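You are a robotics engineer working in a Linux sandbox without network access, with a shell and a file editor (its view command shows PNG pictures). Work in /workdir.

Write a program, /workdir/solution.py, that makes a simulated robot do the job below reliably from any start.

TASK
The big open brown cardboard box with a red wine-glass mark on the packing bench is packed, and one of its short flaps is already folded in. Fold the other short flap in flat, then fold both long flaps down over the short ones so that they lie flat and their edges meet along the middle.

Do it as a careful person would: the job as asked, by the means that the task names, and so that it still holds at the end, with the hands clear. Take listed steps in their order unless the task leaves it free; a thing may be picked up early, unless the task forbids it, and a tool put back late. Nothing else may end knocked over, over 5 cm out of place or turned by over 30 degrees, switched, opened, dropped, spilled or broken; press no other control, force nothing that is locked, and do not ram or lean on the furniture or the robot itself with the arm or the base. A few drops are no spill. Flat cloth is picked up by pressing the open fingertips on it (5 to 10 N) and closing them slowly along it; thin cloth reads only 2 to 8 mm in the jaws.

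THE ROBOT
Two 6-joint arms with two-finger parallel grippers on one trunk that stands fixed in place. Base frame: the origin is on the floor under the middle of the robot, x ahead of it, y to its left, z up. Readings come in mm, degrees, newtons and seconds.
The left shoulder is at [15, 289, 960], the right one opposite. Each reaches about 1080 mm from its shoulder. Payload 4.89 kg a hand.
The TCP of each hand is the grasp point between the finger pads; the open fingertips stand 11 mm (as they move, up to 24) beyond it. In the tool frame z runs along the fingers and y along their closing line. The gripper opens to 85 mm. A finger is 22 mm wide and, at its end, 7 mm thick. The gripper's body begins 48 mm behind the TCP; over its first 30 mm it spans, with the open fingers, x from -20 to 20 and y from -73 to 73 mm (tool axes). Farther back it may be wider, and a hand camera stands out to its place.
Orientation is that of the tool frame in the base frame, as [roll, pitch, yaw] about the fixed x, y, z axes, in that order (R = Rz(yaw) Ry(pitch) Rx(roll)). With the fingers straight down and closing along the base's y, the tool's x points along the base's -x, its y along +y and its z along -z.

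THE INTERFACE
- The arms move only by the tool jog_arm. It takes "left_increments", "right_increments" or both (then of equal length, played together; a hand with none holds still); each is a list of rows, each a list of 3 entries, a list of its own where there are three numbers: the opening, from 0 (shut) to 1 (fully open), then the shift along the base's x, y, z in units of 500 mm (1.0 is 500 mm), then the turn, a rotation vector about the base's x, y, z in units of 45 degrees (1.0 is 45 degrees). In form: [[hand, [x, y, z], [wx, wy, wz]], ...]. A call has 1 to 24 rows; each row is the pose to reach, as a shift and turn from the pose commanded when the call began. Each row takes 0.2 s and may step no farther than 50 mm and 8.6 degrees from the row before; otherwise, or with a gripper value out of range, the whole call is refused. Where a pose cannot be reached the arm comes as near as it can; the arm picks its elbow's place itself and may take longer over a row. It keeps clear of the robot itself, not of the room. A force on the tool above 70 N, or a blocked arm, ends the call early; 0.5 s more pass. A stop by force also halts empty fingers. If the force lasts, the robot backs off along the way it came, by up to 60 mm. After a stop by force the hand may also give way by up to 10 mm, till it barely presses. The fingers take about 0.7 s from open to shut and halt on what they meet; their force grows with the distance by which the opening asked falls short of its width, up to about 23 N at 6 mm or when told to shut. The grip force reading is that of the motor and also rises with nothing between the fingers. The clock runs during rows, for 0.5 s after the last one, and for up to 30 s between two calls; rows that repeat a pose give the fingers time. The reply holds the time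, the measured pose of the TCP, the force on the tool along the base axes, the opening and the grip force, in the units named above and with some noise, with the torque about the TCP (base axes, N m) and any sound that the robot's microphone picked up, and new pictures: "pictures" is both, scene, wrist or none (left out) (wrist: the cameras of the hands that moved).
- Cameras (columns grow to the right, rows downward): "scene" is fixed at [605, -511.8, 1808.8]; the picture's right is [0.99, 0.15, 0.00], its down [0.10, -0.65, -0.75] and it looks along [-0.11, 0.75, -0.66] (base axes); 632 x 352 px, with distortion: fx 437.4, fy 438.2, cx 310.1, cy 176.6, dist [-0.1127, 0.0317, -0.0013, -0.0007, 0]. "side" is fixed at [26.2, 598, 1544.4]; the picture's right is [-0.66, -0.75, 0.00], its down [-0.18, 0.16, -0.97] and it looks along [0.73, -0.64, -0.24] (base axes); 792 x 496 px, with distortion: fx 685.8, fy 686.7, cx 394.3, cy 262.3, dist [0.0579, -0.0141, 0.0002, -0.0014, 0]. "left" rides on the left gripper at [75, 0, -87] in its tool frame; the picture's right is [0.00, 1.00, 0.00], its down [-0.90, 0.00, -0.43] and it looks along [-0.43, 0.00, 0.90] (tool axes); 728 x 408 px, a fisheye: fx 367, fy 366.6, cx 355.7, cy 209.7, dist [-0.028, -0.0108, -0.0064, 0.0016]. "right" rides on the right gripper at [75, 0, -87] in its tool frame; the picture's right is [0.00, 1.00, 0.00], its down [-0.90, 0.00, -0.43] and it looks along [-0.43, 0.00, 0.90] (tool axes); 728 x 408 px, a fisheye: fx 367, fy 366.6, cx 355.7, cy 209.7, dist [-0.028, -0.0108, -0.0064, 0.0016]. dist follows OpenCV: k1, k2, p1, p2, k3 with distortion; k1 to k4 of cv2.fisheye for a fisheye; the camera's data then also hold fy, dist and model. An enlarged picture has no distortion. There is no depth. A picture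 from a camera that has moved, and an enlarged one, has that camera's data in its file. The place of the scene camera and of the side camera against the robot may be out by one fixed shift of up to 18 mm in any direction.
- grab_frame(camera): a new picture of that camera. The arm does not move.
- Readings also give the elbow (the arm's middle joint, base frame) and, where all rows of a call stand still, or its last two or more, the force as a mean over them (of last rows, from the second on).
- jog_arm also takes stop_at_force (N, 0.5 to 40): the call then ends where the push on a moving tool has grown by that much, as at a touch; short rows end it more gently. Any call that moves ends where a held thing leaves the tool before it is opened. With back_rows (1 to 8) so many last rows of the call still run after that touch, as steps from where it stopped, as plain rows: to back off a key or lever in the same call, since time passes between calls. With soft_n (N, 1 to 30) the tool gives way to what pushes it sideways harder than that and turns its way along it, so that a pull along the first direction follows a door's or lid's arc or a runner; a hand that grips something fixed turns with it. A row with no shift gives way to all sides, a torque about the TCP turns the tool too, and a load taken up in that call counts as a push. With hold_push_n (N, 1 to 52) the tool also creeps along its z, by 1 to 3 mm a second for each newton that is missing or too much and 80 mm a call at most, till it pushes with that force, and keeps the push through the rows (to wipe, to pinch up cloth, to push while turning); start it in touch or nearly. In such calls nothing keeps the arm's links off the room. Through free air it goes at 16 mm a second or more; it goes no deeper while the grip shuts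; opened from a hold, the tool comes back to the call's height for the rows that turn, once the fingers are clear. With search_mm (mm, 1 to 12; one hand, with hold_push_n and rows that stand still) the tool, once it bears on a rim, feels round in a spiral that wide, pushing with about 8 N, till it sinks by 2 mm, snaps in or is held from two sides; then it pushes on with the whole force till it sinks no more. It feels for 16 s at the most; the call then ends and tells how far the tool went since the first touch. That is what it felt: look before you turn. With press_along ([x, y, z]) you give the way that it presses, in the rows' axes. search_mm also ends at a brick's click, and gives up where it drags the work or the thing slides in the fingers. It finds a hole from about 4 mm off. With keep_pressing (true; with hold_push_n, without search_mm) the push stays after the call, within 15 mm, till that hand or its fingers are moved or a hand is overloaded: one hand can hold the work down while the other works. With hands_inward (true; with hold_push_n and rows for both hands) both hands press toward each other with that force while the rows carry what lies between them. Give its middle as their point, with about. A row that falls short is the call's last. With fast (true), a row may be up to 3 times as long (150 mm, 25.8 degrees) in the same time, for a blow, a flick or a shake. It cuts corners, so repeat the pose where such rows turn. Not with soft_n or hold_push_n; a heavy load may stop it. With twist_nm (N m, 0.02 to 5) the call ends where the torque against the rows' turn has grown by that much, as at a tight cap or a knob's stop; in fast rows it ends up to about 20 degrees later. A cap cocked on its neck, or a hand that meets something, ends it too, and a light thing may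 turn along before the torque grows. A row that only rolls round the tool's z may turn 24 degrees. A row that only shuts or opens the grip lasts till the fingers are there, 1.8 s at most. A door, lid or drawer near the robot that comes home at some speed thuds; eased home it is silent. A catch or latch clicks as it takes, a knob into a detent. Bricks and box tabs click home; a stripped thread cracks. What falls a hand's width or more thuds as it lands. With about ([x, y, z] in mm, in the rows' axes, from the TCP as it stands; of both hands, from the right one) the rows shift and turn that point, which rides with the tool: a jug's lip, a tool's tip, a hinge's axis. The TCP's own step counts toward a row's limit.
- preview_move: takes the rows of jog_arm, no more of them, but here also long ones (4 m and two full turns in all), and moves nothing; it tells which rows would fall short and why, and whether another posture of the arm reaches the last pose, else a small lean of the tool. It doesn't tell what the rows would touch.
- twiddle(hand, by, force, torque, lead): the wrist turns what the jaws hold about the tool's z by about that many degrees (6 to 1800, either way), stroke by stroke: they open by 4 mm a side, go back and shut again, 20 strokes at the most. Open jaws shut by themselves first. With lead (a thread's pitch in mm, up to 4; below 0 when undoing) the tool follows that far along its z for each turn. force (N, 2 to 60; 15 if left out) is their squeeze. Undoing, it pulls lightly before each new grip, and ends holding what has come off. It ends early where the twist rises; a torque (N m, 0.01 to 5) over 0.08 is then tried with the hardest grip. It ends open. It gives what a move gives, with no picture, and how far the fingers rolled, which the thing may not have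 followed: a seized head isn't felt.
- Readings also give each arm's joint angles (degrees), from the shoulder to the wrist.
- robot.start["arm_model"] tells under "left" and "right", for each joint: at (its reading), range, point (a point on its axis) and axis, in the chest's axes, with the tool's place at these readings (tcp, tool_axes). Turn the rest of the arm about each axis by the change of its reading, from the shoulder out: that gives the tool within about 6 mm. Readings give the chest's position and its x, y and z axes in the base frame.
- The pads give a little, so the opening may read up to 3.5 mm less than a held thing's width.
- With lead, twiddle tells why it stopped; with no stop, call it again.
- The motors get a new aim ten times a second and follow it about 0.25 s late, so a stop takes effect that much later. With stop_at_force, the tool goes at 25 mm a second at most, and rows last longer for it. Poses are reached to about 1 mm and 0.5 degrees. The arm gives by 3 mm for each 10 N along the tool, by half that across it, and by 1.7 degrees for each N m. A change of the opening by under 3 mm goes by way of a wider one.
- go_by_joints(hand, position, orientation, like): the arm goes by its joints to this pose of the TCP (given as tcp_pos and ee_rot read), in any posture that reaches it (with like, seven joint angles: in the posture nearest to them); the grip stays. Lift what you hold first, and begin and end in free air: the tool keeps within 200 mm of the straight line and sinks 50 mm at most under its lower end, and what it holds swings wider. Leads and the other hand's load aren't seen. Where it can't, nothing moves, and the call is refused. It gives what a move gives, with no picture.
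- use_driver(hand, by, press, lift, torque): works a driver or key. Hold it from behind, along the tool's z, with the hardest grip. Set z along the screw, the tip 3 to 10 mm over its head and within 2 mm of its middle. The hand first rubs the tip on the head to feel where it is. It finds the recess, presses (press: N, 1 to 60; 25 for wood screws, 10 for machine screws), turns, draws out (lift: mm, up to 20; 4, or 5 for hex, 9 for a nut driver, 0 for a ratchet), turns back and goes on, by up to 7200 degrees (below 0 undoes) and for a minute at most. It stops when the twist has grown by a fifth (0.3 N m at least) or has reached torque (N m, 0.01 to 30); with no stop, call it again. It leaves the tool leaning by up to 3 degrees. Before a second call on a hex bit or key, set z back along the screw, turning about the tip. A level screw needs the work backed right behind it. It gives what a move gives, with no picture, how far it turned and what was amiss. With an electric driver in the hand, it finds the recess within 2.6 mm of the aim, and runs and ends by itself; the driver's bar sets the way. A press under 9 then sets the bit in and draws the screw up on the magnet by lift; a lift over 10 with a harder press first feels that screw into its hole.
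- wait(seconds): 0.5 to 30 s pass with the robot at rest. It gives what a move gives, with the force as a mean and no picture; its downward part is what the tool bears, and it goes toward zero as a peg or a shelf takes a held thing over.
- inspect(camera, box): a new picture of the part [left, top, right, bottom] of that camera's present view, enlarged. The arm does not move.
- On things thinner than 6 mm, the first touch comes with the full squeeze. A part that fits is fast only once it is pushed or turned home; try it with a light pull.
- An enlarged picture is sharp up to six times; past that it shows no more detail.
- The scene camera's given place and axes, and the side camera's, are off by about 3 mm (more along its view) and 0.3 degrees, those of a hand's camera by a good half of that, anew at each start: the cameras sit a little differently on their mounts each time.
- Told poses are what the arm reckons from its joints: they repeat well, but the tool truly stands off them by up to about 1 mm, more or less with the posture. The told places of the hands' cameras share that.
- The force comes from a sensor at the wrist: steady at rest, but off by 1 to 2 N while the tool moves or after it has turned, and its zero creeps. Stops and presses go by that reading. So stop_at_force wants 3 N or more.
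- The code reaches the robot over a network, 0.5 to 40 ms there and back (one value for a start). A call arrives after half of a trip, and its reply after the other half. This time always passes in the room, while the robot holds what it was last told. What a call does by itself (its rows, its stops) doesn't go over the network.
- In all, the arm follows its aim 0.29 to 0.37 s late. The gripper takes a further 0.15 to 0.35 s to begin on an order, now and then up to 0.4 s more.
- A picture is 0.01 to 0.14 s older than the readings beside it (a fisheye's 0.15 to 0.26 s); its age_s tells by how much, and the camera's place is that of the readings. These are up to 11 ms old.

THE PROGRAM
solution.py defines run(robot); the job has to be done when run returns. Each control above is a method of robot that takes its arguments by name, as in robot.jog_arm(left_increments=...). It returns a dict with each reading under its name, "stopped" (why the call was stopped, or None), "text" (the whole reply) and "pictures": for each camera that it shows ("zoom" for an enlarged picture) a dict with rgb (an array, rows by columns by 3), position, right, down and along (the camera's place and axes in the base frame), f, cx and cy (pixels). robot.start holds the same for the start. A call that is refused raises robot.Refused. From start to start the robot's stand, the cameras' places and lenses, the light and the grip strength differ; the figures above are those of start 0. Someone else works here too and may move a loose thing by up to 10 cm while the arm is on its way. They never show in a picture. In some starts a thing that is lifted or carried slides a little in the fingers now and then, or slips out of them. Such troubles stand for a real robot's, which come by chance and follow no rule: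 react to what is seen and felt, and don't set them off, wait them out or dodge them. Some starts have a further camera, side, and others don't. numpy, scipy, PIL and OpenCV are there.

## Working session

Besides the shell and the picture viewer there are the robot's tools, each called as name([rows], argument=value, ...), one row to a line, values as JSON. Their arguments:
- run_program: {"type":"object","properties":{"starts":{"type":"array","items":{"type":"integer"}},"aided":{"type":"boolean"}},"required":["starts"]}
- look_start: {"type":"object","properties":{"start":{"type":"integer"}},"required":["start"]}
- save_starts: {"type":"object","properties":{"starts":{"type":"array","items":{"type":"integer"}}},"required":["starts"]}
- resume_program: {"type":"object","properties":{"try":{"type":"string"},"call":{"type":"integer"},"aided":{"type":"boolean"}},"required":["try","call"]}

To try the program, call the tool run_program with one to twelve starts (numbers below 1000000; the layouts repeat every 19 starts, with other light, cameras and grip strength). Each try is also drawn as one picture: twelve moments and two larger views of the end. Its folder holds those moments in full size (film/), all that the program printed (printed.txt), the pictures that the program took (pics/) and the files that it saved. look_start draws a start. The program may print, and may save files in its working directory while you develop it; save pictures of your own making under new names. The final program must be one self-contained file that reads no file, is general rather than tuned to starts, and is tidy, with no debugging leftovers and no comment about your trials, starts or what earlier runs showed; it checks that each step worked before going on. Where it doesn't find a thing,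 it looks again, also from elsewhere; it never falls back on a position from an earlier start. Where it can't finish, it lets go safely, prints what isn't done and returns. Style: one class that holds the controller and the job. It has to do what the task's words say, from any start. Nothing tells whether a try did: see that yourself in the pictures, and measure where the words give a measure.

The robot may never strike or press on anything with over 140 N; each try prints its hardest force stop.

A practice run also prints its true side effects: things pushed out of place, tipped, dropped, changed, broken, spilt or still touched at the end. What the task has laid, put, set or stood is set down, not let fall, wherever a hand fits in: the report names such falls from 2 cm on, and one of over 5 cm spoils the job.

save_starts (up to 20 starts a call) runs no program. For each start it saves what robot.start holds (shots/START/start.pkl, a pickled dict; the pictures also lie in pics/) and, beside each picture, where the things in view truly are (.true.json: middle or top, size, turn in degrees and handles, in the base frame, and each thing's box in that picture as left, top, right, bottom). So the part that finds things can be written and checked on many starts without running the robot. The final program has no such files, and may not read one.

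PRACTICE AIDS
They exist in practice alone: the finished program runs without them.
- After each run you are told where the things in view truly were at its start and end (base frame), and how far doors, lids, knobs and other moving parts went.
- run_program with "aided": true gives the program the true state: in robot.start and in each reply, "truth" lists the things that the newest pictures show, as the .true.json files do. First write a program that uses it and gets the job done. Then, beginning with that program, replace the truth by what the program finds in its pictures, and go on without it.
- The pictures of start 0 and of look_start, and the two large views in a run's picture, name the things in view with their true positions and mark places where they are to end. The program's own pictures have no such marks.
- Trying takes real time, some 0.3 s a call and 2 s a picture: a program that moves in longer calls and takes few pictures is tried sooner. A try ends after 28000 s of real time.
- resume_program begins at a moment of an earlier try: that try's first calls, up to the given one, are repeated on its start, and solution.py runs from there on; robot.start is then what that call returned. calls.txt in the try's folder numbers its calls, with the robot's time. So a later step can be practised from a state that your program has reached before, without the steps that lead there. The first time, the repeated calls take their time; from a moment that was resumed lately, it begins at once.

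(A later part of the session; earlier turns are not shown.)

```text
start 4: the program ran to its end; ended at 76 s after 26 calls; force stops 0; side effects: none; picture: runs/004_start4/film.png
truly, at the start (base frame, mm): cardboard box right flap middle [507.0, -30.0, 1196.0], turned to 5.0 degrees (shut -90.0, open 60.0); cardboard box front flap middle [700.0, 114.0, 1200.0], turned to 6.0 degrees (shut -90.0, open 60.0); cardboard box back flap middle [700.0, -171.0, 1200.0], turned to 4.0 degrees (shut -90.0, open 60.0)
truly, at the end (base frame, mm): cardboard box right flap middle [582.0, -30.0, 1127.0], turned to -90.0 degrees (shut -90.0, open 60.0); cardboard box front flap middle [700.0, 39.0, 1132.0], turned to -90.0 degrees (shut -90.0, open 60.0); cardboard box back flap middle [700.0, -99.0, 1132.0], turned to -90.0 degrees (shut -90.0, open 60.0)
truly, parts that move: cardboard box right flap turns from -90 (shut) to 60 (open) degrees: 5 at the start, -90 to 5 on the way, -90 at the end; cardboard box front flap turns from -90 (shut) to 60 (open) degrees: 6 at the start, -90 to 6 on the way, -90 at the end; cardboard box back flap turns from -90 (shut) to 60 (open) degrees: 4 at the start, -90 to 4.1 on the way, -90 at the end; cardboard box left flap turns from -90 (shut) to 60 (open) degrees: -90 at the start, -90 to -90 on the way, -90 at the end; first aid cabinet door turns from 0 (shut) to 105 (open) degrees: 0 at the start, 0 to 0 on the way, 0 at the end
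anded pose now lies on the row's line, as far along as the tool got
press t 47.0 l [700.3, 11.8, 1159.7] F[0.1, -0.2, 0.9] r [423.7, -245.2, 1499.4] F[-0.1, -0.2, -0.2] [('right flap', -90.0), ('front flap', -90.0), ('back flap', 4.1), ('left flap', -90.0), ('', None), ('n', None), ('t', None), ('', None), ('m pad', None)]
[ 700.           10.92840151 1160.10804521] thud ['stopped', 'text', 'clock', 'left_tcp_pos', 'left_ee_rot', 'left_force', 'left_wrist_torque', 'left_width', 'left_grip_force', 'left_joint angles', 'left_elbow', 'right_tcp_pos', 'right_ee_rot', 'right_force', 'right_wrist_torque', 'right_width', 'right_grip_force', 'right_joint angles', 'right_elbow', "left joints allow a turn about the tool's z of", 'chest position', 'chest axes', 'heard', 'stopped in row 18 (left hand)', 'truth', 'pictures']
hover t 54.4 l [423.6, 185.3, 1499.4] F[0.4, -0.8, 1.5] r [699.6, -225.5, 1339.2] F[-1.0, -0.3, -0.1] [('right flap', -90.0), ('front flap', -90.0), ('back flap', 4.1), ('left flap', -90.0), ('', None), ('n', None), ('m pad', None)]
beside t 58.7 l [423.6, 185.3, 1499.4] F[0.3, -0.3, 1.2] r [700.1, -225.9, 1249.3] F[0.4, 0.3, -0.1] [('right flap', -90.0), ('front flap', -90.0), ('back flap', 4.1), ('left flap', -90.0), ('', None), ('n', None), ('m pad', None), ('t', None), ('m pad', None)]
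arc t 66.9 l [423.7, 185.3, 1499.4] F[0.5, -0.6, 1.3] r [700.2, -73.7, 1176.0] F[0.5, 0.4, 0.0] [('right flap', -90.0), ('front flap', -90.0), ('back flap', -80.3), ('left flap', -90.0), ('', None), ('n', None), ('t', None), ('m pad', None), ('m pad', None)]
STOP stopped in row 18 (right hand): the force on the tool changed by as much as was asked; the commanded pose now lies on the row's line, as far along as the tool got
press t 71.1 l [423.7, 185.4, 1499.4] F[0.4, -0.6, 1.3] r [700.2, -72.0, 1159.8] F[-0.1, 0.5, 1.3] [('right flap', -90.0), ('front flap', -90.0), ('back flap', -90.0), ('left flap', -90.0), ('', None), ('n', None), ('t', None), ('m pad', None), ('m pad', None)]
[ 700.          -70.92840151 1160.10804521] None ['stopped', 'text', 'clock', 'left_tcp_pos', 'left_ee_rot', 'left_force', 'left_wrist_torque', 'left_width', 'left_grip_force', 'left_joint angles', 'left_elbow', 'right_tcp_pos', 'right_ee_rot', 'right_force', 'right_wrist_torque', 'right_width', 'right_grip_force', 'right_joint angles', 'right_elbow', "right joints allow a turn about the tool's z of", 'chest position', 'chest axes', 'stopped in row 18 (right hand)', 'truth', 'pictures']

start 5: the program ran to its end; ended at 76 s after 26 calls; force stops 0; side effects: none; picture: runs/004_start5/film.png
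truly, at the start (base frame, mm): cardboard box right flap middle [507.0, 20.0, 1196.0], turned to 5.0 degrees (shut -90.0, open 60.0); cardboard box front flap middle [700.0, 164.0, 1200.0], turned to 6.0 degrees (shut -90.0, open 60.0); cardboard box back flap middle [700.0, -122.0, 1200.0], turned to 4.0 degrees (shut -90.0, open 60.0)
truly, at the end (base frame, mm): cardboard box right flap middle [582.0, 20.0, 1127.0], turned to -90.0 degrees (shut -90.0, open 60.0); cardboard box front flap middle [700.0, 89.0, 1132.0], turned to -90.0 degrees (shut -90.0, open 60.0); cardboard box back flap middle [700.0, -49.0, 1132.0], turned to -90.0 degrees (shut -90.0, open 60.0)
truly, parts that move: cardboard box right flap turns from -90 (shut) to 60 (open) degrees: 5 at the start, -90 to 5 on the way, -90 at the end; cardboard box front flap turns from -90 (shut) to 60 (open) degrees: 6 at the start, -90 to 6 on the way, -90 at the end; cardboard box back flap turns from -90 (shut) to 60 (open) degrees: 4 at the start, -90 to 4.1 on the way, -90 at the end; cardboard box left flap turns from -90 (shut) to 60 (open) degrees: -90 at the start, -90 to -90 on the way, -90 at the end; first aid cabinet door turns from 0 (shut) to 105 (open) degrees: 0 at the start, 0 to 0 on the way, 0 at the end
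ed; the commanded pose now lies on the row's line, as far along as the tool got
press t 47.0 l [699.7, 62.2, 1160.4] F[0.5, -0.5, 1.3] r [424.1, -195.5, 1499.9] F[-1.3, 0.2, 1.5] [('right flap', -90.0), ('front flap', -90.0), ('back flap', 4.1), ('left flap', -90.0), ('', None), ('n', None), ('t', None), ('', None), ('m pad', None)]
[ 700.           60.92840151 1160.10804521] None ['stopped', 'text', 'clock', 'left_tcp_pos', 'left_ee_rot', 'left_force', 'left_wrist_torque', 'left_width', 'left_grip_force', 'left_joint angles', 'left_elbow', 'right_tcp_pos', 'right_ee_rot', 'right_force', 'right_wrist_torque', 'right_width', 'right_grip_force', 'right_joint angles', 'right_elbow', "left joints allow a turn about the tool's z of", 'chest position', 'chest axes', 'stopped in row 17 (left hand)', 'truth', 'pictures']
hover t 54.6 l [424.3, 235.8, 1499.2] F[1.9, -0.5, 0.2] r [700.1, -175.5, 1338.8] F[0.0, -1.0, 0.8] [('right flap', -90.0), ('front flap', -90.0), ('back flap', 4.1), ('left flap', -90.0), ('', None), ('n', None), ('m pad', None)]
beside t 59.0 l [424.3, 235.7, 1499.2] F[2.3, -0.7, -0.2] r [699.7, -175.7, 1248.5] F[0.2, 0.6, 0.2] [('right flap', -90.0), ('front flap', -90.0), ('back flap', 4.1), ('left flap', -90.0), ('', None), ('n', None), ('m pad', None), ('t', None), ('m pad', None)]
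arc t 67.3 l [424.3, 235.8, 1499.1] F[1.8, -0.1, 0.0] r [699.8, -23.9, 1175.7] F[0.3, 0.2, -0.2] [('right flap', -90.0), ('front flap', -90.0), ('back flap', -80.4), ('left flap', -90.0), ('', None), ('n', None), ('t', None), ('m pad', None), ('m pad', None)]
STOP stopped in row 18 (right hand): the force on the tool changed by as much as was asked; the commanded pose now lies on the row's line, as far along as the tool got
press t 71.3 l [424.3, 235.8, 1499.2] F[1.9, -0.7, -0.2] r [699.9, -22.1, 1159.6] F[0.1, 0.8, 1.3] [('right flap', -90.0), ('front flap', -90.0), ('back flap', -90.0), ('left flap', -90.0), ('', None), ('n', None), ('t', None), ('m pad', None), ('m pad', None)]
[ 700.          -20.92840151 1160.10804521] None ['stopped', 'text', 'clock', 'left_tcp_pos', 'left_ee_rot', 'left_force', 'left_wrist_torque', 'left_width', 'left_grip_force', 'left_joint angles', 'left_elbow', 'right_tcp_pos', 'right_ee_rot', 'right_force', 'right_wrist_torque', 'right_width', 'right_grip_force', 'right_joint angles', 'right_elbow', "right joints allow a turn about the tool's z of", 'chest position', 'chest axes', 'stopped in row 18 (right hand)', 'truth', 'pictures']

start 6: the program ran to its end; ended at 77 s after 26 calls; force stops 0; side effects: none; picture: runs/004_start6/film.png
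truly, at the start (base frame, mm): cardboard box right flap middle [507.0, 70.0, 1196.0], turned to 5.0 degrees (shut -90.0, open 60.0); cardboard box front flap middle [700.0, 214.0, 1200.0], turned to 6.0 degrees (shut -90.0, open 60.0); cardboard box back flap middle [700.0, -72.0, 1200.0], turned to 4.0 degrees (shut -90.0, open 60.0)
truly, at the end (base frame, mm): cardboard box right flap middle [581.0, 70.0, 1127.0], turned to -90.0 degrees (shut -90.0, open 60.0); cardboard box front flap middle [700.0, 139.0, 1132.0], turned to -90.0 degrees (shut -90.0, open 60.0); cardboard box back flap middle [700.0, 1.0, 1132.0], turned to -90.0 degrees (shut -90.0, open 60.0)
truly, parts that move: cardboard box right flap turns from -90 (shut) to 60 (open) degrees: 5 at the start, -90 to 5 on the way, -90 at the end; cardboard box front flap turns from -90 (shut) to 60 (open) degrees: 6 at the start, -90 to 6 on the way, -90 at the end; cardboard box back flap turns from -90 (shut) to 60 (open) degrees: 4 at the start, -90 to 4.1 on the way, -90 at the end; cardboard box left flap turns from -90 (shut) to 60 (open) degrees: -90 at the start, -90 to -90 on the way, -90 at the end; first aid cabinet door turns from 0 (shut) to 105 (open) degrees: 0 at the start, 0 to 0 on the way, 0 at the end
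 the commanded pose now lies on the row's line, as far along as the tool got
press t 47.3 l [700.2, 112.1, 1159.8] F[1.4, -0.4, 1.8] r [424.3, -145.4, 1499.8] F[-0.8, 0.5, -1.0] [('right flap', -90.0), ('front flap', -90.0), ('back flap', 4.1), ('left flap', -90.0), ('', None), ('n', None), ('t', None), ('', None), ('m pad', None)]
[ 700.          110.92840151 1160.10804521] None ['stopped', 'text', 'clock', 'left_tcp_pos', 'left_ee_rot', 'left_force', 'left_wrist_torque', 'left_width', 'left_grip_force', 'left_joint angles', 'left_elbow', 'right_tcp_pos', 'right_ee_rot', 'right_force', 'right_wrist_torque', 'right_width', 'right_grip_force', 'right_joint angles', 'right_elbow', "left joints allow a turn about the tool's z of", 'chest position', 'chest axes', 'stopped in row 17 (left hand)', 'truth', 'pictures']
hover t 54.9 l [423.8, 285.7, 1499.3] F[0.3, 0.6, -0.5] r [699.7, -126.1, 1338.9] F[-0.1, 0.6, 1.2] [('right flap', -90.0), ('front flap', -90.0), ('back flap', 4.1), ('left flap', -90.0), ('', None), ('n', None), ('m pad', None)]
beside t 59.2 l [423.8, 285.7, 1499.3] F[0.6, 0.5, -0.4] r [699.9, -125.8, 1249.4] F[0.6, 0.0, -0.4] [('right flap', -90.0), ('front flap', -90.0), ('back flap', 4.1), ('left flap', -90.0), ('', None), ('n', None), ('m pad', None), ('t', None), ('m pad', None)]
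arc t 67.4 l [423.7, 285.7, 1499.3] F[-0.3, 0.7, -0.6] r [700.1, 25.7, 1176.6] F[-0.4, -0.2, -0.3] [('right flap', -90.0), ('front flap', -90.0), ('back flap', -80.1), ('left flap', -90.0), ('', None), ('n', None), ('t', None), ('m pad', None), ('m pad', None)]
STOP stopped in row 18 (right hand): the force on the tool changed by as much as was asked; the commanded pose now lies on the row's line, as far along as the tool got
press t 71.6 l [423.7, 285.7, 1499.3] F[0.5, 0.7, -0.9] r [699.9, 28.1, 1159.8] F[0.2, -0.2, 1.0] [('right flap', -90.0), ('front flap', -90.0), ('back flap', -90.0), ('left flap', -90.0), ('', None), ('n', None), ('t', None), ('m pad', None), ('m pad', None)]
[ 700.           29.07159849 1160.10804521] None ['stopped', 'text', 'clock', 'left_tcp_pos', 'left_ee_rot', 'left_force', 'left_wrist_torque', 'left_width', 'left_grip_force', 'left_joint angles', 'left_elbow', 'right_tcp_pos', 'right_ee_rot', 'right_force', 'right_wrist_torque', 'right_width', 'right_grip_force', 'right_joint angles', 'right_elbow', "right joints allow a turn about the tool's z of", 'chest position', 'chest axes', 'stopped in row 18 (right hand)', 'truth', 'pictures']

start 7: the program ran to its end; ended at 77 s after 26 calls; force stops 0; side effects: none; picture: runs/004_start7/film.png
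truly, at the start (base frame, mm): cardboard box right flap middle [507.0, -30.0, 1196.0], turned to 5.0 degrees (shut -90.0, open 60.0); cardboard box front flap middle [700.0, 114.0, 1200.0], turned to 6.0 degrees (shut -90.0, open 60.0); cardboard box back flap middle [700.0, -171.0, 1200.0], turned to 4.0 degrees (shut -90.0, open 60.0)
truly, at the end (base frame, mm): cardboard box right flap middle [582.0, -30.0, 1127.0], turned to -90.0 degrees (shut -90.0, open 60.0); cardboard box front flap middle [700.0, 39.0, 1132.0], turned to -90.0 degrees (shut -90.0, open 60.0); cardboard box back flap middle [700.0, -99.0, 1132.0], turned to -90.0 degrees (shut -90.0, open 60.0)
truly, parts that move: cardboard box right flap turns from -90 (shut) to 60 (open) degrees: 5 at the start, -90 to 5 on the way, -90 at the end; cardboard box front flap turns from -90 (shut) to 60 (open) degrees: 6 at the start, -90 to 6 on the way, -90 at the end; cardboard box back flap turns from -90 (shut) to 60 (open) degrees: 4 at the start, -90 to 4.1 on the way, -90 at the end; cardboard box left flap turns from -90 (shut) to 60 (open) degrees: -90 at the start, -90 to -90 on the way, -90 at the end; first aid cabinet door turns from 0 (shut) to 105 (open) degrees: 0 at the start, 0 to 0 on the way, 0 at the end
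ed; the commanded pose now lies on the row's line, as far along as the tool got
press t 47.4 l [700.0, 12.1, 1159.7] F[-0.5, 0.1, 0.9] r [423.7, -245.0, 1499.5] F[1.2, -0.8, -1.6] [('right flap', -90.0), ('front flap', -90.0), ('back flap', 4.1), ('left flap', -90.0), ('', None), ('n', None), ('t', None), ('', None), ('m pad', None)]
[ 700.           10.92840151 1160.10804521] None ['stopped', 'text', 'clock', 'left_tcp_pos', 'left_ee_rot', 'left_force', 'left_wrist_torque', 'left_width', 'left_grip_force', 'left_joint angles', 'left_elbow', 'right_tcp_pos', 'right_ee_rot', 'right_force', 'right_wrist_torque', 'right_width', 'right_grip_force', 'right_joint angles', 'right_elbow', "left joints allow a turn about the tool's z of", 'chest position', 'chest axes', 'stopped in row 17 (left hand)', 'truth', 'pictures']
hover t 54.9 l [424.0, 185.9, 1499.5] F[0.4, 0.6, 1.9] r [700.5, -226.1, 1339.4] F[-0.8, -1.3, 0.0] [('right flap', -90.0), ('front flap', -90.0), ('back flap', 4.1), ('left flap', -90.0), ('', None), ('n', None), ('m pad', None)]
beside t 59.3 l [423.9, 185.8, 1499.5] F[0.2, 0.8, 2.1] r [700.4, -225.8, 1249.7] F[0.8, -0.2, -0.1] [('right flap', -90.0), ('front flap', -90.0), ('back flap', 4.1), ('left flap', -90.0), ('', None), ('n', None), ('m pad', None), ('t', None), ('m pad', None)]
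arc t 67.5 l [423.9, 185.8, 1499.5] F[0.0, -0.1, 1.9] r [699.9, -74.1, 1176.4] F[-0.1, 0.4, -0.5] [('right flap', -90.0), ('front flap', -90.0), ('back flap', -80.0), ('left flap', -90.0), ('', None), ('n', None), ('t', None), ('m pad', None), ('m pad', None)]
STOP stopped in row 18 (right hand): the force on the tool changed by as much as was asked; the commanded pose now lies on the row's line, as far along as the tool got
press t 71.7 l [423.9, 185.8, 1499.5] F[0.1, 0.5, 1.9] r [700.1, -72.3, 1159.7] F[0.5, 0.1, 1.4] [('right flap', -90.0), ('front flap', -90.0), ('back flap', -90.0), ('left flap', -90.0), ('', None), ('n', None), ('t', None), ('m pad', None), ('m pad', None)]
[ 700.          -70.92840151 1160.10804521] None ['stopped', 'text', 'clock', 'left_tcp_pos', 'left_ee_rot', 'left_force', 'left_wrist_torque', 'left_width', 'left_grip_force', 'left_joint angles', 'left_elbow', 'right_tcp_pos', 'right_ee_rot', 'right_force', 'right_wrist_torque', 'right_width', 'right_grip_force', 'right_joint angles', 'right_elbow', "right joints allow a turn about the tool's z of", 'chest position', 'chest axes', 'stopped in row 18 (right hand)', 'truth', 'pictures']

start 8: the program ran to its end; ended at 75 s after 26 calls; force stops 0; side effects: none; picture: runs/004_start8/film.png
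truly, at the start (base frame, mm): cardboard box right flap middle [507.0, 20.0, 1196.0], turned to 5.0 degrees (shut -90.0, open 60.0); cardboard box front flap middle [700.0, 164.0, 1200.0], turned to 6.0 degrees (shut -90.0, open 60.0); cardboard box back flap middle [700.0, -122.0, 1200.0], turned to 4.0 degrees (shut -90.0, open 60.0)
truly, at the end (base frame, mm): cardboard box right flap middle [581.0, 20.0, 1127.0], turned to -90.0 degrees (shut -90.0, open 60.0); cardboard box front flap middle [700.0, 89.0, 1132.0], turned to -90.0 degrees (shut -90.0, open 60.0); cardboard box back flap middle [700.0, -49.0, 1132.0], turned to -90.0 degrees (shut -90.0, open 60.0)
truly, parts that move: cardboard box right flap turns from -90 (shut) to 60 (open) degrees: 5 at the start, -90 to 5 on the way, -90 at the end; cardboard box front flap turns from -90 (shut) to 60 (open) degrees: 6 at the start, -90 to 6 on the way, -90 at the end; cardboard box back flap turns from -90 (shut) to 60 (open) degrees: 4 at the start, -90 to 4.1 on the way, -90 at the end; cardboard box left flap turns from -90 (shut) to 60 (open) degrees: -90 at the start, -90 to -90 on the way, -90 at the end; first aid cabinet door turns from 0 (shut) to 105 (open) degrees: 0 at the start, 0 to 0 on the way, 0 at the end
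ommanded pose now lies on the row's line, as far along as the tool got
press t 46.1 l [699.8, 62.5, 1159.8] F[0.1, 0.2, 0.6] r [424.3, -195.3, 1500.2] F[0.4, -0.4, 0.6] [('right flap', -90.0), ('front flap', -90.0), ('back flap', 4.1), ('left flap', -90.0), ('', None), ('n', None), ('t', None), ('', None), ('m pad', None)]
[ 700.           60.92840151 1160.10804521] thud ['stopped', 'text', 'clock', 'left_tcp_pos', 'left_ee_rot', 'left_force', 'left_wrist_torque', 'left_width', 'left_grip_force', 'left_joint angles', 'left_elbow', 'right_tcp_pos', 'right_ee_rot', 'right_force', 'right_wrist_torque', 'right_width', 'right_grip_force', 'right_joint angles', 'right_elbow', "left joints allow a turn about the tool's z of", 'chest position', 'chest axes', 'heard', 'stopped in row 17 (left hand)', 'truth', 'pictures']
hover t 53.3 l [423.9, 234.9, 1499.7] F[-0.4, 0.2, 1.9] r [700.4, -176.1, 1338.7] F[-0.1, 0.9, 0.3] [('right flap', -90.0), ('front flap', -90.0), ('back flap', 4.1), ('left flap', -90.0), ('', None), ('n', None), ('m pad', None)]
beside t 57.5 l [424.0, 234.7, 1499.7] F[-0.5, 0.2, 2.0] r [700.4, -175.9, 1248.4] F[0.1, 0.1, 0.0] [('right flap', -90.0), ('front flap', -90.0), ('back flap', 4.1), ('left flap', -90.0), ('', None), ('n', None), ('m pad', None), ('t', None), ('m pad', None)]
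arc t 65.7 l [423.9, 234.7, 1499.7] F[-0.6, -0.8, 1.3] r [699.7, -23.8, 1176.0] F[-0.3, -0.3, 0.3] [('right flap', -90.0), ('front flap', -90.0), ('back flap', -80.2), ('left flap', -90.0), ('', None), ('n', None), ('t', None), ('m pad', None), ('m pad', None)]
STOP stopped in row 18 (right hand): the force on the tool changed by as much as was asked; the commanded pose now lies on the row's line, as far along as the tool got
press t 69.8 l [423.9, 234.7, 1499.7] F[-0.3, -0.2, 1.8] r [700.4, -22.1, 1159.5] F[0.3, 0.7, 0.6] [('right flap', -90.0), ('front flap', -90.0), ('back flap', -90.0), ('left flap', -90.0), ('', None), ('n', None), ('t', None), ('m pad', None), ('m pad', None)]
[ 700.          -20.92840151 1160.10804521] None ['stopped', 'text', 'clock', 'left_tcp_pos', 'left_ee_rot', 'left_force', 'left_wrist_torque', 'left_width', 'left_grip_force', 'left_joint angles', 'left_elbow', 'right_tcp_pos', 'right_ee_rot', 'right_force', 'right_wrist_torque', 'right_width', 'right_grip_force', 'right_joint angles', 'right_elbow', "right joints allow a turn about the tool's z of", 'chest position', 'chest axes', 'stopped in row 18 (right hand)', 'truth', 'pictures']

start 9: the program ran to its end; ended at 75 s after 26 calls; force stops 0; side effects: none; picture: runs/004_start9/film.png
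truly, at the start (base frame, mm): cardboard box right flap middle [507.0, 70.0, 1196.0], turned to 5.0 degrees (shut -90.0, open 60.0); cardboard box front flap middle [700.0, 214.0, 1200.0], turned to 6.0 degrees (shut -90.0, open 60.0); cardboard box back flap middle [700.0, -72.0, 1200.0], turned to 4.0 degrees (shut -90.0, open 60.0)
truly, at the end (base frame, mm): cardboard box right flap middle [582.0, 70.0, 1127.0], turned to -90.0 degrees (shut -90.0, open 60.0); cardboard box front flap middle [700.0, 139.0, 1132.0], turned to -90.0 degrees (shut -90.0, open 60.0); cardboard box back flap middle [700.0, 1.0, 1132.0], turned to -90.0 degrees (shut -90.0, open 60.0)
truly, parts that move: cardboard box right flap turns from -90 (shut) to 60 (open) degrees: 5 at the start, -90 to 5 on the way, -90 at the end; cardboard box front flap turns from -90 (shut) to 60 (open) degrees: 6 at the start, -90 to 6 on the way, -90 at the end; cardboard box back flap turns from -90 (shut) to 60 (open) degrees: 4 at the start, -90 to 4.1 on the way, -90 at the end; cardboard box left flap turns from -90 (shut) to 60 (open) degrees: -90 at the start, -90 to -90 on the way, -90 at the end; first aid cabinet door turns from 0 (shut) to 105 (open) degrees: 0 at the start, 0 to 0 on the way, 0 at the end
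ow lies on the row's line, as far along as the tool got
press t 46.3 l [700.1, 111.8, 1159.7] F[0.1, 0.3, 0.9] r [424.0, -145.7, 1499.9] F[-0.1, -1.6, -0.8] [('right flap', -90.0), ('front flap', -90.0), ('back flap', 4.1), ('left flap', -90.0), ('', None), ('n', None), ('t', None), ('', None), ('m pad', None)]
[ 700.          110.92840151 1160.10804521] thud ['stopped', 'text', 'clock', 'left_tcp_pos', 'left_ee_rot', 'left_force', 'left_wrist_torque', 'left_width', 'left_grip_force', 'left_joint angles', 'left_elbow', 'right_tcp_pos', 'right_ee_rot', 'right_force', 'right_wrist_torque', 'right_width', 'right_grip_force', 'right_joint angles', 'right_elbow', "left joints allow a turn about the tool's z of", 'chest position', 'chest axes', 'heard', 'stopped in row 17 (left hand)', 'truth', 'pictures']
hover t 53.6 l [423.8, 285.4, 1499.6] F[0.5, -1.1, -1.9] r [699.9, -126.1, 1339.4] F[-0.7, -0.9, 0.2] [('right flap', -90.0), ('front flap', -90.0), ('back flap', 4.1), ('left flap', -90.0), ('', None), ('n', None), ('m pad', None)]
beside t 57.8 l [423.9, 285.4, 1499.6] F[-0.2, -1.1, -1.5] r [700.0, -126.0, 1249.4] F[0.1, -0.3, 0.4] [('right flap', -90.0), ('front flap', -90.0), ('back flap', 4.1), ('left flap', -90.0), ('', None), ('n', None), ('m pad', None), ('t', None), ('m pad', None)]
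arc t 66.0 l [423.9, 285.4, 1499.6] F[0.3, -1.7, -1.9] r [699.8, 25.8, 1176.2] F[0.1, 0.6, 0.2] [('right flap', -90.0), ('front flap', -90.0), ('back flap', -80.2), ('left flap', -90.0), ('', None), ('n', None), ('t', None), ('m pad', None), ('m pad', None)]
STOP stopped in row 18 (right hand): the force on the tool changed by as much as was asked; the commanded pose now lies on the row's line, as far along as the tool got
press t 70.2 l [423.9, 285.4, 1499.6] F[-0.2, -1.3, -1.9] r [699.7, 27.8, 1159.4] F[0.0, -0.2, 1.2] [('right flap', -90.0), ('front flap', -90.0), ('back flap', -90.0), ('left flap', -90.0), ('', None), ('n', None), ('t', None), ('m pad', None), ('m pad', None)]
[ 700.           29.07159849 1160.10804521] thud ['stopped', 'text', 'clock', 'left_tcp_pos', 'left_ee_rot', 'left_force', 'left_wrist_torque', 'left_width', 'left_grip_force', 'left_joint angles', 'left_elbow', 'right_tcp_pos', 'right_ee_rot', 'right_force', 'right_wrist_torque', 'right_width', 'right_grip_force', 'right_joint angles', 'right_elbow', "right joints allow a turn about the tool's z of", 'chest position', 'chest axes', 'heard', 'stopped in row 18 (right hand)', 'truth', 'pictures']

start 10: the program ran to its end; ended at 75 s after 26 calls; force stops 0; side effects: none; picture: runs/004_start10/film.png
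truly, at the start (base frame, mm): cardboard box right flap middle [507.0, -30.0, 1196.0], turned to 5.0 degrees (shut -90.0, open 60.0); cardboard box front flap middle [700.0, 114.0, 1200.0], turned to 6.0 degrees (shut -90.0, open 60.0); cardboard box back flap middle [700.0, -171.0, 1200.0], turned to 4.0 degrees (shut -90.0, open 60.0)
truly, at the end (base frame, mm): cardboard box right flap middle [582.0, -30.0, 1127.0], turned to -90.0 degrees (shut -90.0, open 60.0); cardboard box front flap middle [700.0, 39.0, 1132.0], turned to -90.0 degrees (shut -90.0, open 60.0); cardboard box back flap middle [700.0, -99.0, 1132.0], turned to -90.0 degrees (shut -90.0, open 60.0)
truly, parts that move: cardboard box right flap turns from -90 (shut) to 60 (open) degrees: 5 at the start, -90 to 5 on the way, -90 at the end; cardboard box front flap turns from -90 (shut) to 60 (open) degrees: 6 at the start, -90 to 6 on the way, -90 at the end; cardboard box back flap turns from -90 (shut) to 60 (open) degrees: 4 at the start, -90 to 4.1 on the way, -90 at the end; cardboard box left flap turns from -90 (shut) to 60 (open) degrees: -90 at the start, -90 to -90 on the way, -90 at the end; first aid cabinet door turns from 0 (shut) to 105 (open) degrees: 0 at the start, 0 to 0 on the way, 0 at the end
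e commanded pose now lies on the row's line, as far along as the tool got
press t 46.7 l [699.7, 12.2, 1159.6] F[0.1, 0.1, 1.2] r [424.5, -244.9, 1500.1] F[-1.2, 1.6, -4.5] [('right flap', -90.0), ('front flap', -90.0), ('back flap', 4.1), ('left flap', -90.0), ('', None), ('n', None), ('t', None), ('', None), ('m pad', None)]
[ 700.           10.92840151 1160.10804521] None ['stopped', 'text', 'clock', 'left_tcp_pos', 'left_ee_rot', 'left_force', 'left_wrist_torque', 'left_width', 'left_grip_force', 'left_joint angles', 'left_elbow', 'right_tcp_pos', 'right_ee_rot', 'right_force', 'right_wrist_torque', 'right_width', 'right_grip_force', 'right_joint angles', 'right_elbow', "left joints allow a turn about the tool's z of", 'chest position', 'chest axes', 'stopped in row 18 (left hand)', 'truth', 'pictures']
hover t 54.1 l [424.2, 185.4, 1499.8] F[0.0, -0.3, -1.0] r [700.2, -225.9, 1339.2] F[0.6, 0.5, -1.0] [('right flap', -90.0), ('front flap', -90.0), ('back flap', 4.1), ('left flap', -90.0), ('', None), ('n', None), ('m pad', None)]
beside t 58.4 l [424.1, 185.3, 1499.7] F[0.1, -0.5, -0.9] r [700.1, -225.9, 1248.8] F[-0.1, 0.6, 0.9] [('right flap', -90.0), ('front flap', -90.0), ('back flap', 4.1), ('left flap', -90.0), ('', None), ('n', None), ('m pad', None), ('t', None), ('m pad', None)]
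arc t 66.6 l [424.1, 185.4, 1499.7] F[0.3, -0.5, -0.6] r [700.4, -74.2, 1175.8] F[-0.6, -0.3, -0.4] [('right flap', -90.0), ('front flap', -90.0), ('back flap', -80.6), ('left flap', -90.0), ('', None), ('n', None), ('t', None), ('m pad', None), ('m pad', None)]
STOP stopped in row 17 (right hand): the force on the tool changed by as much as was asked; the commanded pose now lies on the row's line, as far along as the tool got
press t 70.6 l [424.1, 185.3, 1499.7] F[-0.1, -0.9, -0.7] r [699.9, -72.2, 1159.9] F[0.1, 0.0, 1.1] [('right flap', -90.0), ('front flap', -90.0), ('back flap', -90.0), ('left flap', -90.0), ('', None), ('n', None), ('t', None), ('m pad', None), ('m pad', None)]
[ 700.          -70.92840151 1160.10804521] None ['stopped', 'text', 'clock', 'left_tcp_pos', 'left_ee_rot', 'left_force', 'left_wrist_torque', 'left_width', 'left_grip_force', 'left_joint angles', 'left_elbow', 'right_tcp_pos', 'right_ee_rot', 'right_force', 'right_wrist_torque', 'right_width', 'right_grip_force', 'right_joint angles', 'right_elbow', "right joints allow a turn about the tool's z of", 'chest position', 'chest axes', 'stopped in row 17 (right hand)', 'truth', 'pictures']

start 11: the program ran to its end; ended at 75 s after 26 calls; force stops 0; side effects: none; picture: runs/004_start11/film.png
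truly, at the start (base frame, mm): cardboard box right flap middle [507.0, 20.0, 1196.0], turned to 5.0 degrees (shut -90.0, open 60.0); cardboard box front flap middle [700.0, 164.0, 1200.0], turned to 6.0 degrees (shut -90.0, open 60.0); cardboard box back flap middle [700.0, -122.0, 1200.0], turned to 4.0 degrees (shut -90.0, open 60.0)
truly, at the end (base frame, mm): cardboard box right flap middle [582.0, 20.0, 1127.0], turned to -90.0 degrees (shut -90.0, open 60.0); cardboard box front flap middle [700.0, 89.0, 1132.0], turned to -90.0 degrees (shut -90.0, open 60.0); cardboard box back flap middle [700.0, -49.0, 1132.0], turned to -90.0 degrees (shut -90.0, open 60.0)
truly, parts that move: cardboard box right flap turns from -90 (shut) to 60 (open) degrees: 5 at the start, -90 to 5 on the way, -90 at the end; cardboard box front flap turns from -90 (shut) to 60 (open) degrees: 6 at the start, -90 to 6 on the way, -90 at the end; cardboard box back flap turns from -90 (shut) to 60 (open) degrees: 4 at the start, -90 to 4.1 on the way, -90 at the end; cardboard box left flap turns from -90 (shut) to 60 (open) degrees: -90 at the start, -90 to -90 on the way, -90 at the end; first aid cabinet door turns from 0 (shut) to 105 (open) degrees: 0 at the start, 0 to 0 on the way, 0 at the end
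d pose now lies on the row's line, as far along as the tool got
press t 46.4 l [699.8, 62.6, 1159.9] F[0.7, -0.7, 1.1] r [424.1, -195.7, 1499.7] F[1.0, -0.8, -0.7] [('right flap', -90.0), ('front flap', -90.0), ('back flap', 4.1), ('left flap', -90.0), ('', None), ('n', None), ('t', None), ('', None), ('m pad', None)]
[ 700.           60.92840151 1160.10804521] None ['stopped', 'text', 'clock', 'left_tcp_pos', 'left_ee_rot', 'left_force', 'left_wrist_torque', 'left_width', 'left_grip_force', 'left_joint angles', 'left_elbow', 'right_tcp_pos', 'right_ee_rot', 'right_force', 'right_wrist_torque', 'right_width', 'right_grip_force', 'right_joint angles', 'right_elbow', "left joints allow a turn about the tool's z of", 'chest position', 'chest axes', 'stopped in row 17 (left hand)', 'truth', 'pictures']
hover t 53.7 l [423.7, 234.7, 1499.4] F[0.1, -0.8, -1.4] r [699.9, -176.2, 1339.7] F[0.8, -0.5, -1.3] [('right flap', -90.0), ('front flap', -90.0), ('back flap', 4.1), ('left flap', -90.0), ('', None), ('n', None), ('m pad', None)]
beside t 58.0 l [423.7, 234.7, 1499.4] F[0.1, -1.8, -0.8] r [700.0, -175.8, 1249.3] F[0.5, 0.4, 0.6] [('right flap', -90.0), ('front flap', -90.0), ('back flap', 4.1), ('left flap', -90.0), ('', None), ('n', None), ('m pad', None), ('t', None), ('m pad', None)]
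arc t 66.1 l [423.7, 234.8, 1499.4] F[0.0, -1.4, -1.1] r [700.2, -23.8, 1176.7] F[-1.2, -0.5, 0.8] [('right flap', -90.0), ('front flap', -90.0), ('back flap', -80.1), ('left flap', -90.0), ('', None), ('n', None), ('t', None), ('m pad', None), ('m pad', None)]
STOP stopped in row 18 (right hand): the force on the tool changed by as much as was asked; the commanded pose now lies on the row's line, as far along as the tool got
press t 70.3 l [423.7, 234.7, 1499.4] F[-0.3, -1.2, -0.4] r [699.8, -22.1, 1159.9] F[-0.2, 0.4, 1.1] [('right flap', -90.0), ('front flap', -90.0), ('back flap', -90.0), ('left flap', -90.0), ('', None), ('n', None), ('t', None), ('m pad', None), ('m pad', None)]
[ 700.          -20.92840151 1160.10804521] thud ['stopped', 'text', 'clock', 'left_tcp_pos', 'left_ee_rot', 'left_force', 'left_wrist_torque', 'left_width', 'left_grip_force', 'left_joint angles', 'left_elbow', 'right_tcp_pos', 'right_ee_rot', 'right_force', 'right_wrist_torque', 'right_width', 'right_grip_force', 'right_joint angles', 'right_elbow', "right joints allow a turn about the tool's z of", 'chest position', 'chest axes', 'heard', 'stopped in row 18 (right hand)', 'truth', 'pictures']

start 12: the program ran to its end; ended at 77 s after 26 calls; force stops 0; side effects: none; picture: runs/004_start12/film.png
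truly, at the start (base frame, mm): cardboard box right flap middle [507.0, -30.0, 1196.0], turned to 5.0 degrees (shut -90.0, open 60.0); cardboard box front flap middle [700.0, 114.0, 1200.0], turned to 6.0 degrees (shut -90.0, open 60.0); cardboard box back flap middle [700.0, -171.0, 1200.0], turned to 4.0 degrees (shut -90.0, open 60.0)
truly, at the end (base frame, mm): cardboard box right flap middle [582.0, -30.0, 1127.0], turned to -90.0 degrees (shut -90.0, open 60.0); cardboard box front flap middle [700.0, 39.0, 1132.0], turned to -90.0 degrees (shut -90.0, open 60.0); cardboard box back flap middle [700.0, -99.0, 1132.0], turned to -90.0 degrees (shut -90.0, open 60.0)
truly, parts that move: cardboard box right flap turns from -90 (shut) to 60 (open) degrees: 5 at the start, -90 to 5 on the way, -90 at the end; cardboard box front flap turns from -90 (shut) to 60 (open) degrees: 6 at the start, -90 to 6 on the way, -90 at the end; cardboard box back flap turns from -90 (shut) to 60 (open) degrees: 4 at the start, -90 to 4.1 on the way, -90 at the end; cardboard box left flap turns from -90 (shut) to 60 (open) degrees: -90 at the start, -90 to -90 on the way, -90 at the end; first aid cabinet door turns from 0 (shut) to 105 (open) degrees: 0 at the start, 0 to 0 on the way, 0 at the end
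d; the commanded pose now lies on the row's line, as far along as the tool got
press t 47.8 l [699.7, 11.7, 1159.7] F[0.8, -0.3, 1.5] r [424.1, -244.7, 1499.5] F[0.6, 0.7, -1.9] [('right flap', -90.0), ('front flap', -90.0), ('back flap', 4.1), ('left flap', -90.0), ('', None), ('n', None), ('t', None), ('', None), ('m pad', None)]
[ 700.           10.92840151 1160.10804521] None ['stopped', 'text', 'clock', 'left_tcp_pos', 'left_ee_rot', 'left_force', 'left_wrist_torque', 'left_width', 'left_grip_force', 'left_joint angles', 'left_elbow', 'right_tcp_pos', 'right_ee_rot', 'right_force', 'right_wrist_torque', 'right_width', 'right_grip_force', 'right_joint angles', 'right_elbow', "left joints allow a turn about the tool's z of", 'chest position', 'chest axes', 'stopped in row 18 (left hand)', 'truth', 'pictures']
hover t 55.4 l [424.7, 185.5, 1499.2] F[-1.5, 1.6, 0.3] r [700.5, -226.1, 1339.2] F[0.2, 0.3, -0.5] [('right flap', -90.0), ('front flap', -90.0), ('back flap', 4.1), ('left flap', -90.0), ('', None), ('n', None), ('m pad', None)]
beside t 59.8 l [424.6, 185.4, 1499.2] F[-1.6, 0.8, 0.1] r [700.4, -225.8, 1249.4] F[0.5, 0.2, -0.3] [('right flap', -90.0), ('front flap', -90.0), ('back flap', 4.1), ('left flap', -90.0), ('', None), ('n', None), ('m pad', None), ('t', None), ('m pad', None)]
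arc t 68.1 l [424.6, 185.4, 1499.2] F[-1.5, 0.6, 0.2] r [700.1, -73.7, 1176.0] F[-0.6, -0.2, 0.1] [('right flap', -90.0), ('front flap', -90.0), ('back flap', -80.3), ('left flap', -90.0), ('', None), ('n', None), ('t', None), ('m pad', None), ('m pad', None)]
STOP stopped in row 17 (right hand): the force on the tool changed by as much as was asked; the commanded pose now lies on the row's line, as far along as the tool got
press t 72.1 l [424.6, 185.5, 1499.2] F[-1.7, 1.1, 0.3] r [699.7, -72.0, 1159.7] F[0.4, -0.3, 1.4] [('right flap', -90.0), ('front flap', -90.0), ('back flap', -90.0), ('left flap', -90.0), ('', None), ('n', None), ('t', None), ('m pad', None), ('m pad', None)]
[ 700.          -70.92840151 1160.10804521] None ['stopped', 'text', 'clock', 'left_tcp_pos', 'left_ee_rot', 'left_force', 'left_wrist_torque', 'left_width', 'left_grip_force', 'left_joint angles', 'left_elbow', 'right_tcp_pos', 'right_ee_rot', 'right_force', 'right_wrist_torque', 'right_width', 'right_grip_force', 'right_joint angles', 'right_elbow', "right joints allow a turn about the tool's z of", 'chest position', 'chest axes', 'stopped in row 17 (right hand)', 'truth', 'pictures']
```

```bash
cd /workdir; cat > dev/m2.py <<'E'
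import pickle,cv2,numpy as np,sys
D=pickle.load(open(f'/workdir/runs/{sys.argv[1]}/data.pkl','rb'))
ims=[]
for d in D[1:]:
    for k,p in d['pics'].items():
        im=cv2.resize(p['rgb'][:,:,::-1],(485,272),interpolation=cv2.INTER_AREA); cv2.putText(im,d['tag']+' '+k,(5,20),0,.6,(0,255,0),1); ims.append(im)
while len(ims)%4: ims.append(ims[0]*0)
cv2.imwrite('/workdir/v.png',np.vstack([np.hstack(ims[i:i+4]) for i in range(0,len(ims),4)]))
E
python3 dev/m2.py 004_start3; grep -h -A1 '^press' runs/004_start*/printed.txt | cut -c1-100 | head -20
```

```text
press t 23.2 l [424.1, 185.4, 1499.6] F[-1.0, 0.2, -0.8] r [608.4, -30.4, 1154.3] F[0.2, 0.0, 0.9] [
[ 609.00609191  -30.         1153.56070827] None ['stopped', 'text', 'clock', 'left_tcp_pos', 'left_
--
press t 47.5 l [699.9, 12.2, 1159.6] F[0.9, -0.1, 1.7] r [423.5, -245.3, 1499.8] F[0.2, -0.5, 0.7] [
[ 700.           10.92840151 1160.10804521] None ['stopped', 'text', 'clock', 'left_tcp_pos', 'left_
--
press t 71.9 l [424.1, 184.7, 1499.9] F[-1.3, -1.8, -0.4] r [700.3, -71.8, 1159.5] F[0.8, 0.3, 1.1] 
[ 700.          -70.92840151 1160.10804521] thud ['stopped', 'text', 'clock', 'left_tcp_pos', 'left_
--
press t 22.7 l [424.2, 185.3, 1499.9] F[-0.1, -1.9, -1.9] r [607.7, -30.3, 1154.4] F[-0.1, 0.1, 0.9]
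[ 609.00609191  -30.         1153.56070827] None ['stopped', 'text', 'clock', 'left_tcp_pos', 'left_
--
press t 46.7 l [699.7, 12.2, 1159.6] F[0.1, 0.1, 1.2] r [424.5, -244.9, 1500.1] F[-1.2, 1.6, -4.5] [
[ 700.           10.92840151 1160.10804521] None ['stopped', 'text', 'clock', 'left_tcp_pos', 'left_
--
press t 70.6 l [424.1, 185.3, 1499.7] F[-0.1, -0.9, -0.7] r [699.9, -72.2, 1159.9] F[0.1, 0.0, 1.1] 
[ 700.          -70.92840151 1160.10804521] None ['stopped', 'text', 'clock', 'left_tcp_pos', 'left_
--
press t 22.6 l [608.0, 19.8, 1154.4] F[-0.4, -0.5, 0.8] r [424.2, -195.7, 1499.7] F[0.7, -1.3, -0.8]
[ 609.00609191   20.         1153.56070827] None ['stopped', 'text', 'clock', 'left_tcp_pos', 'left_
```

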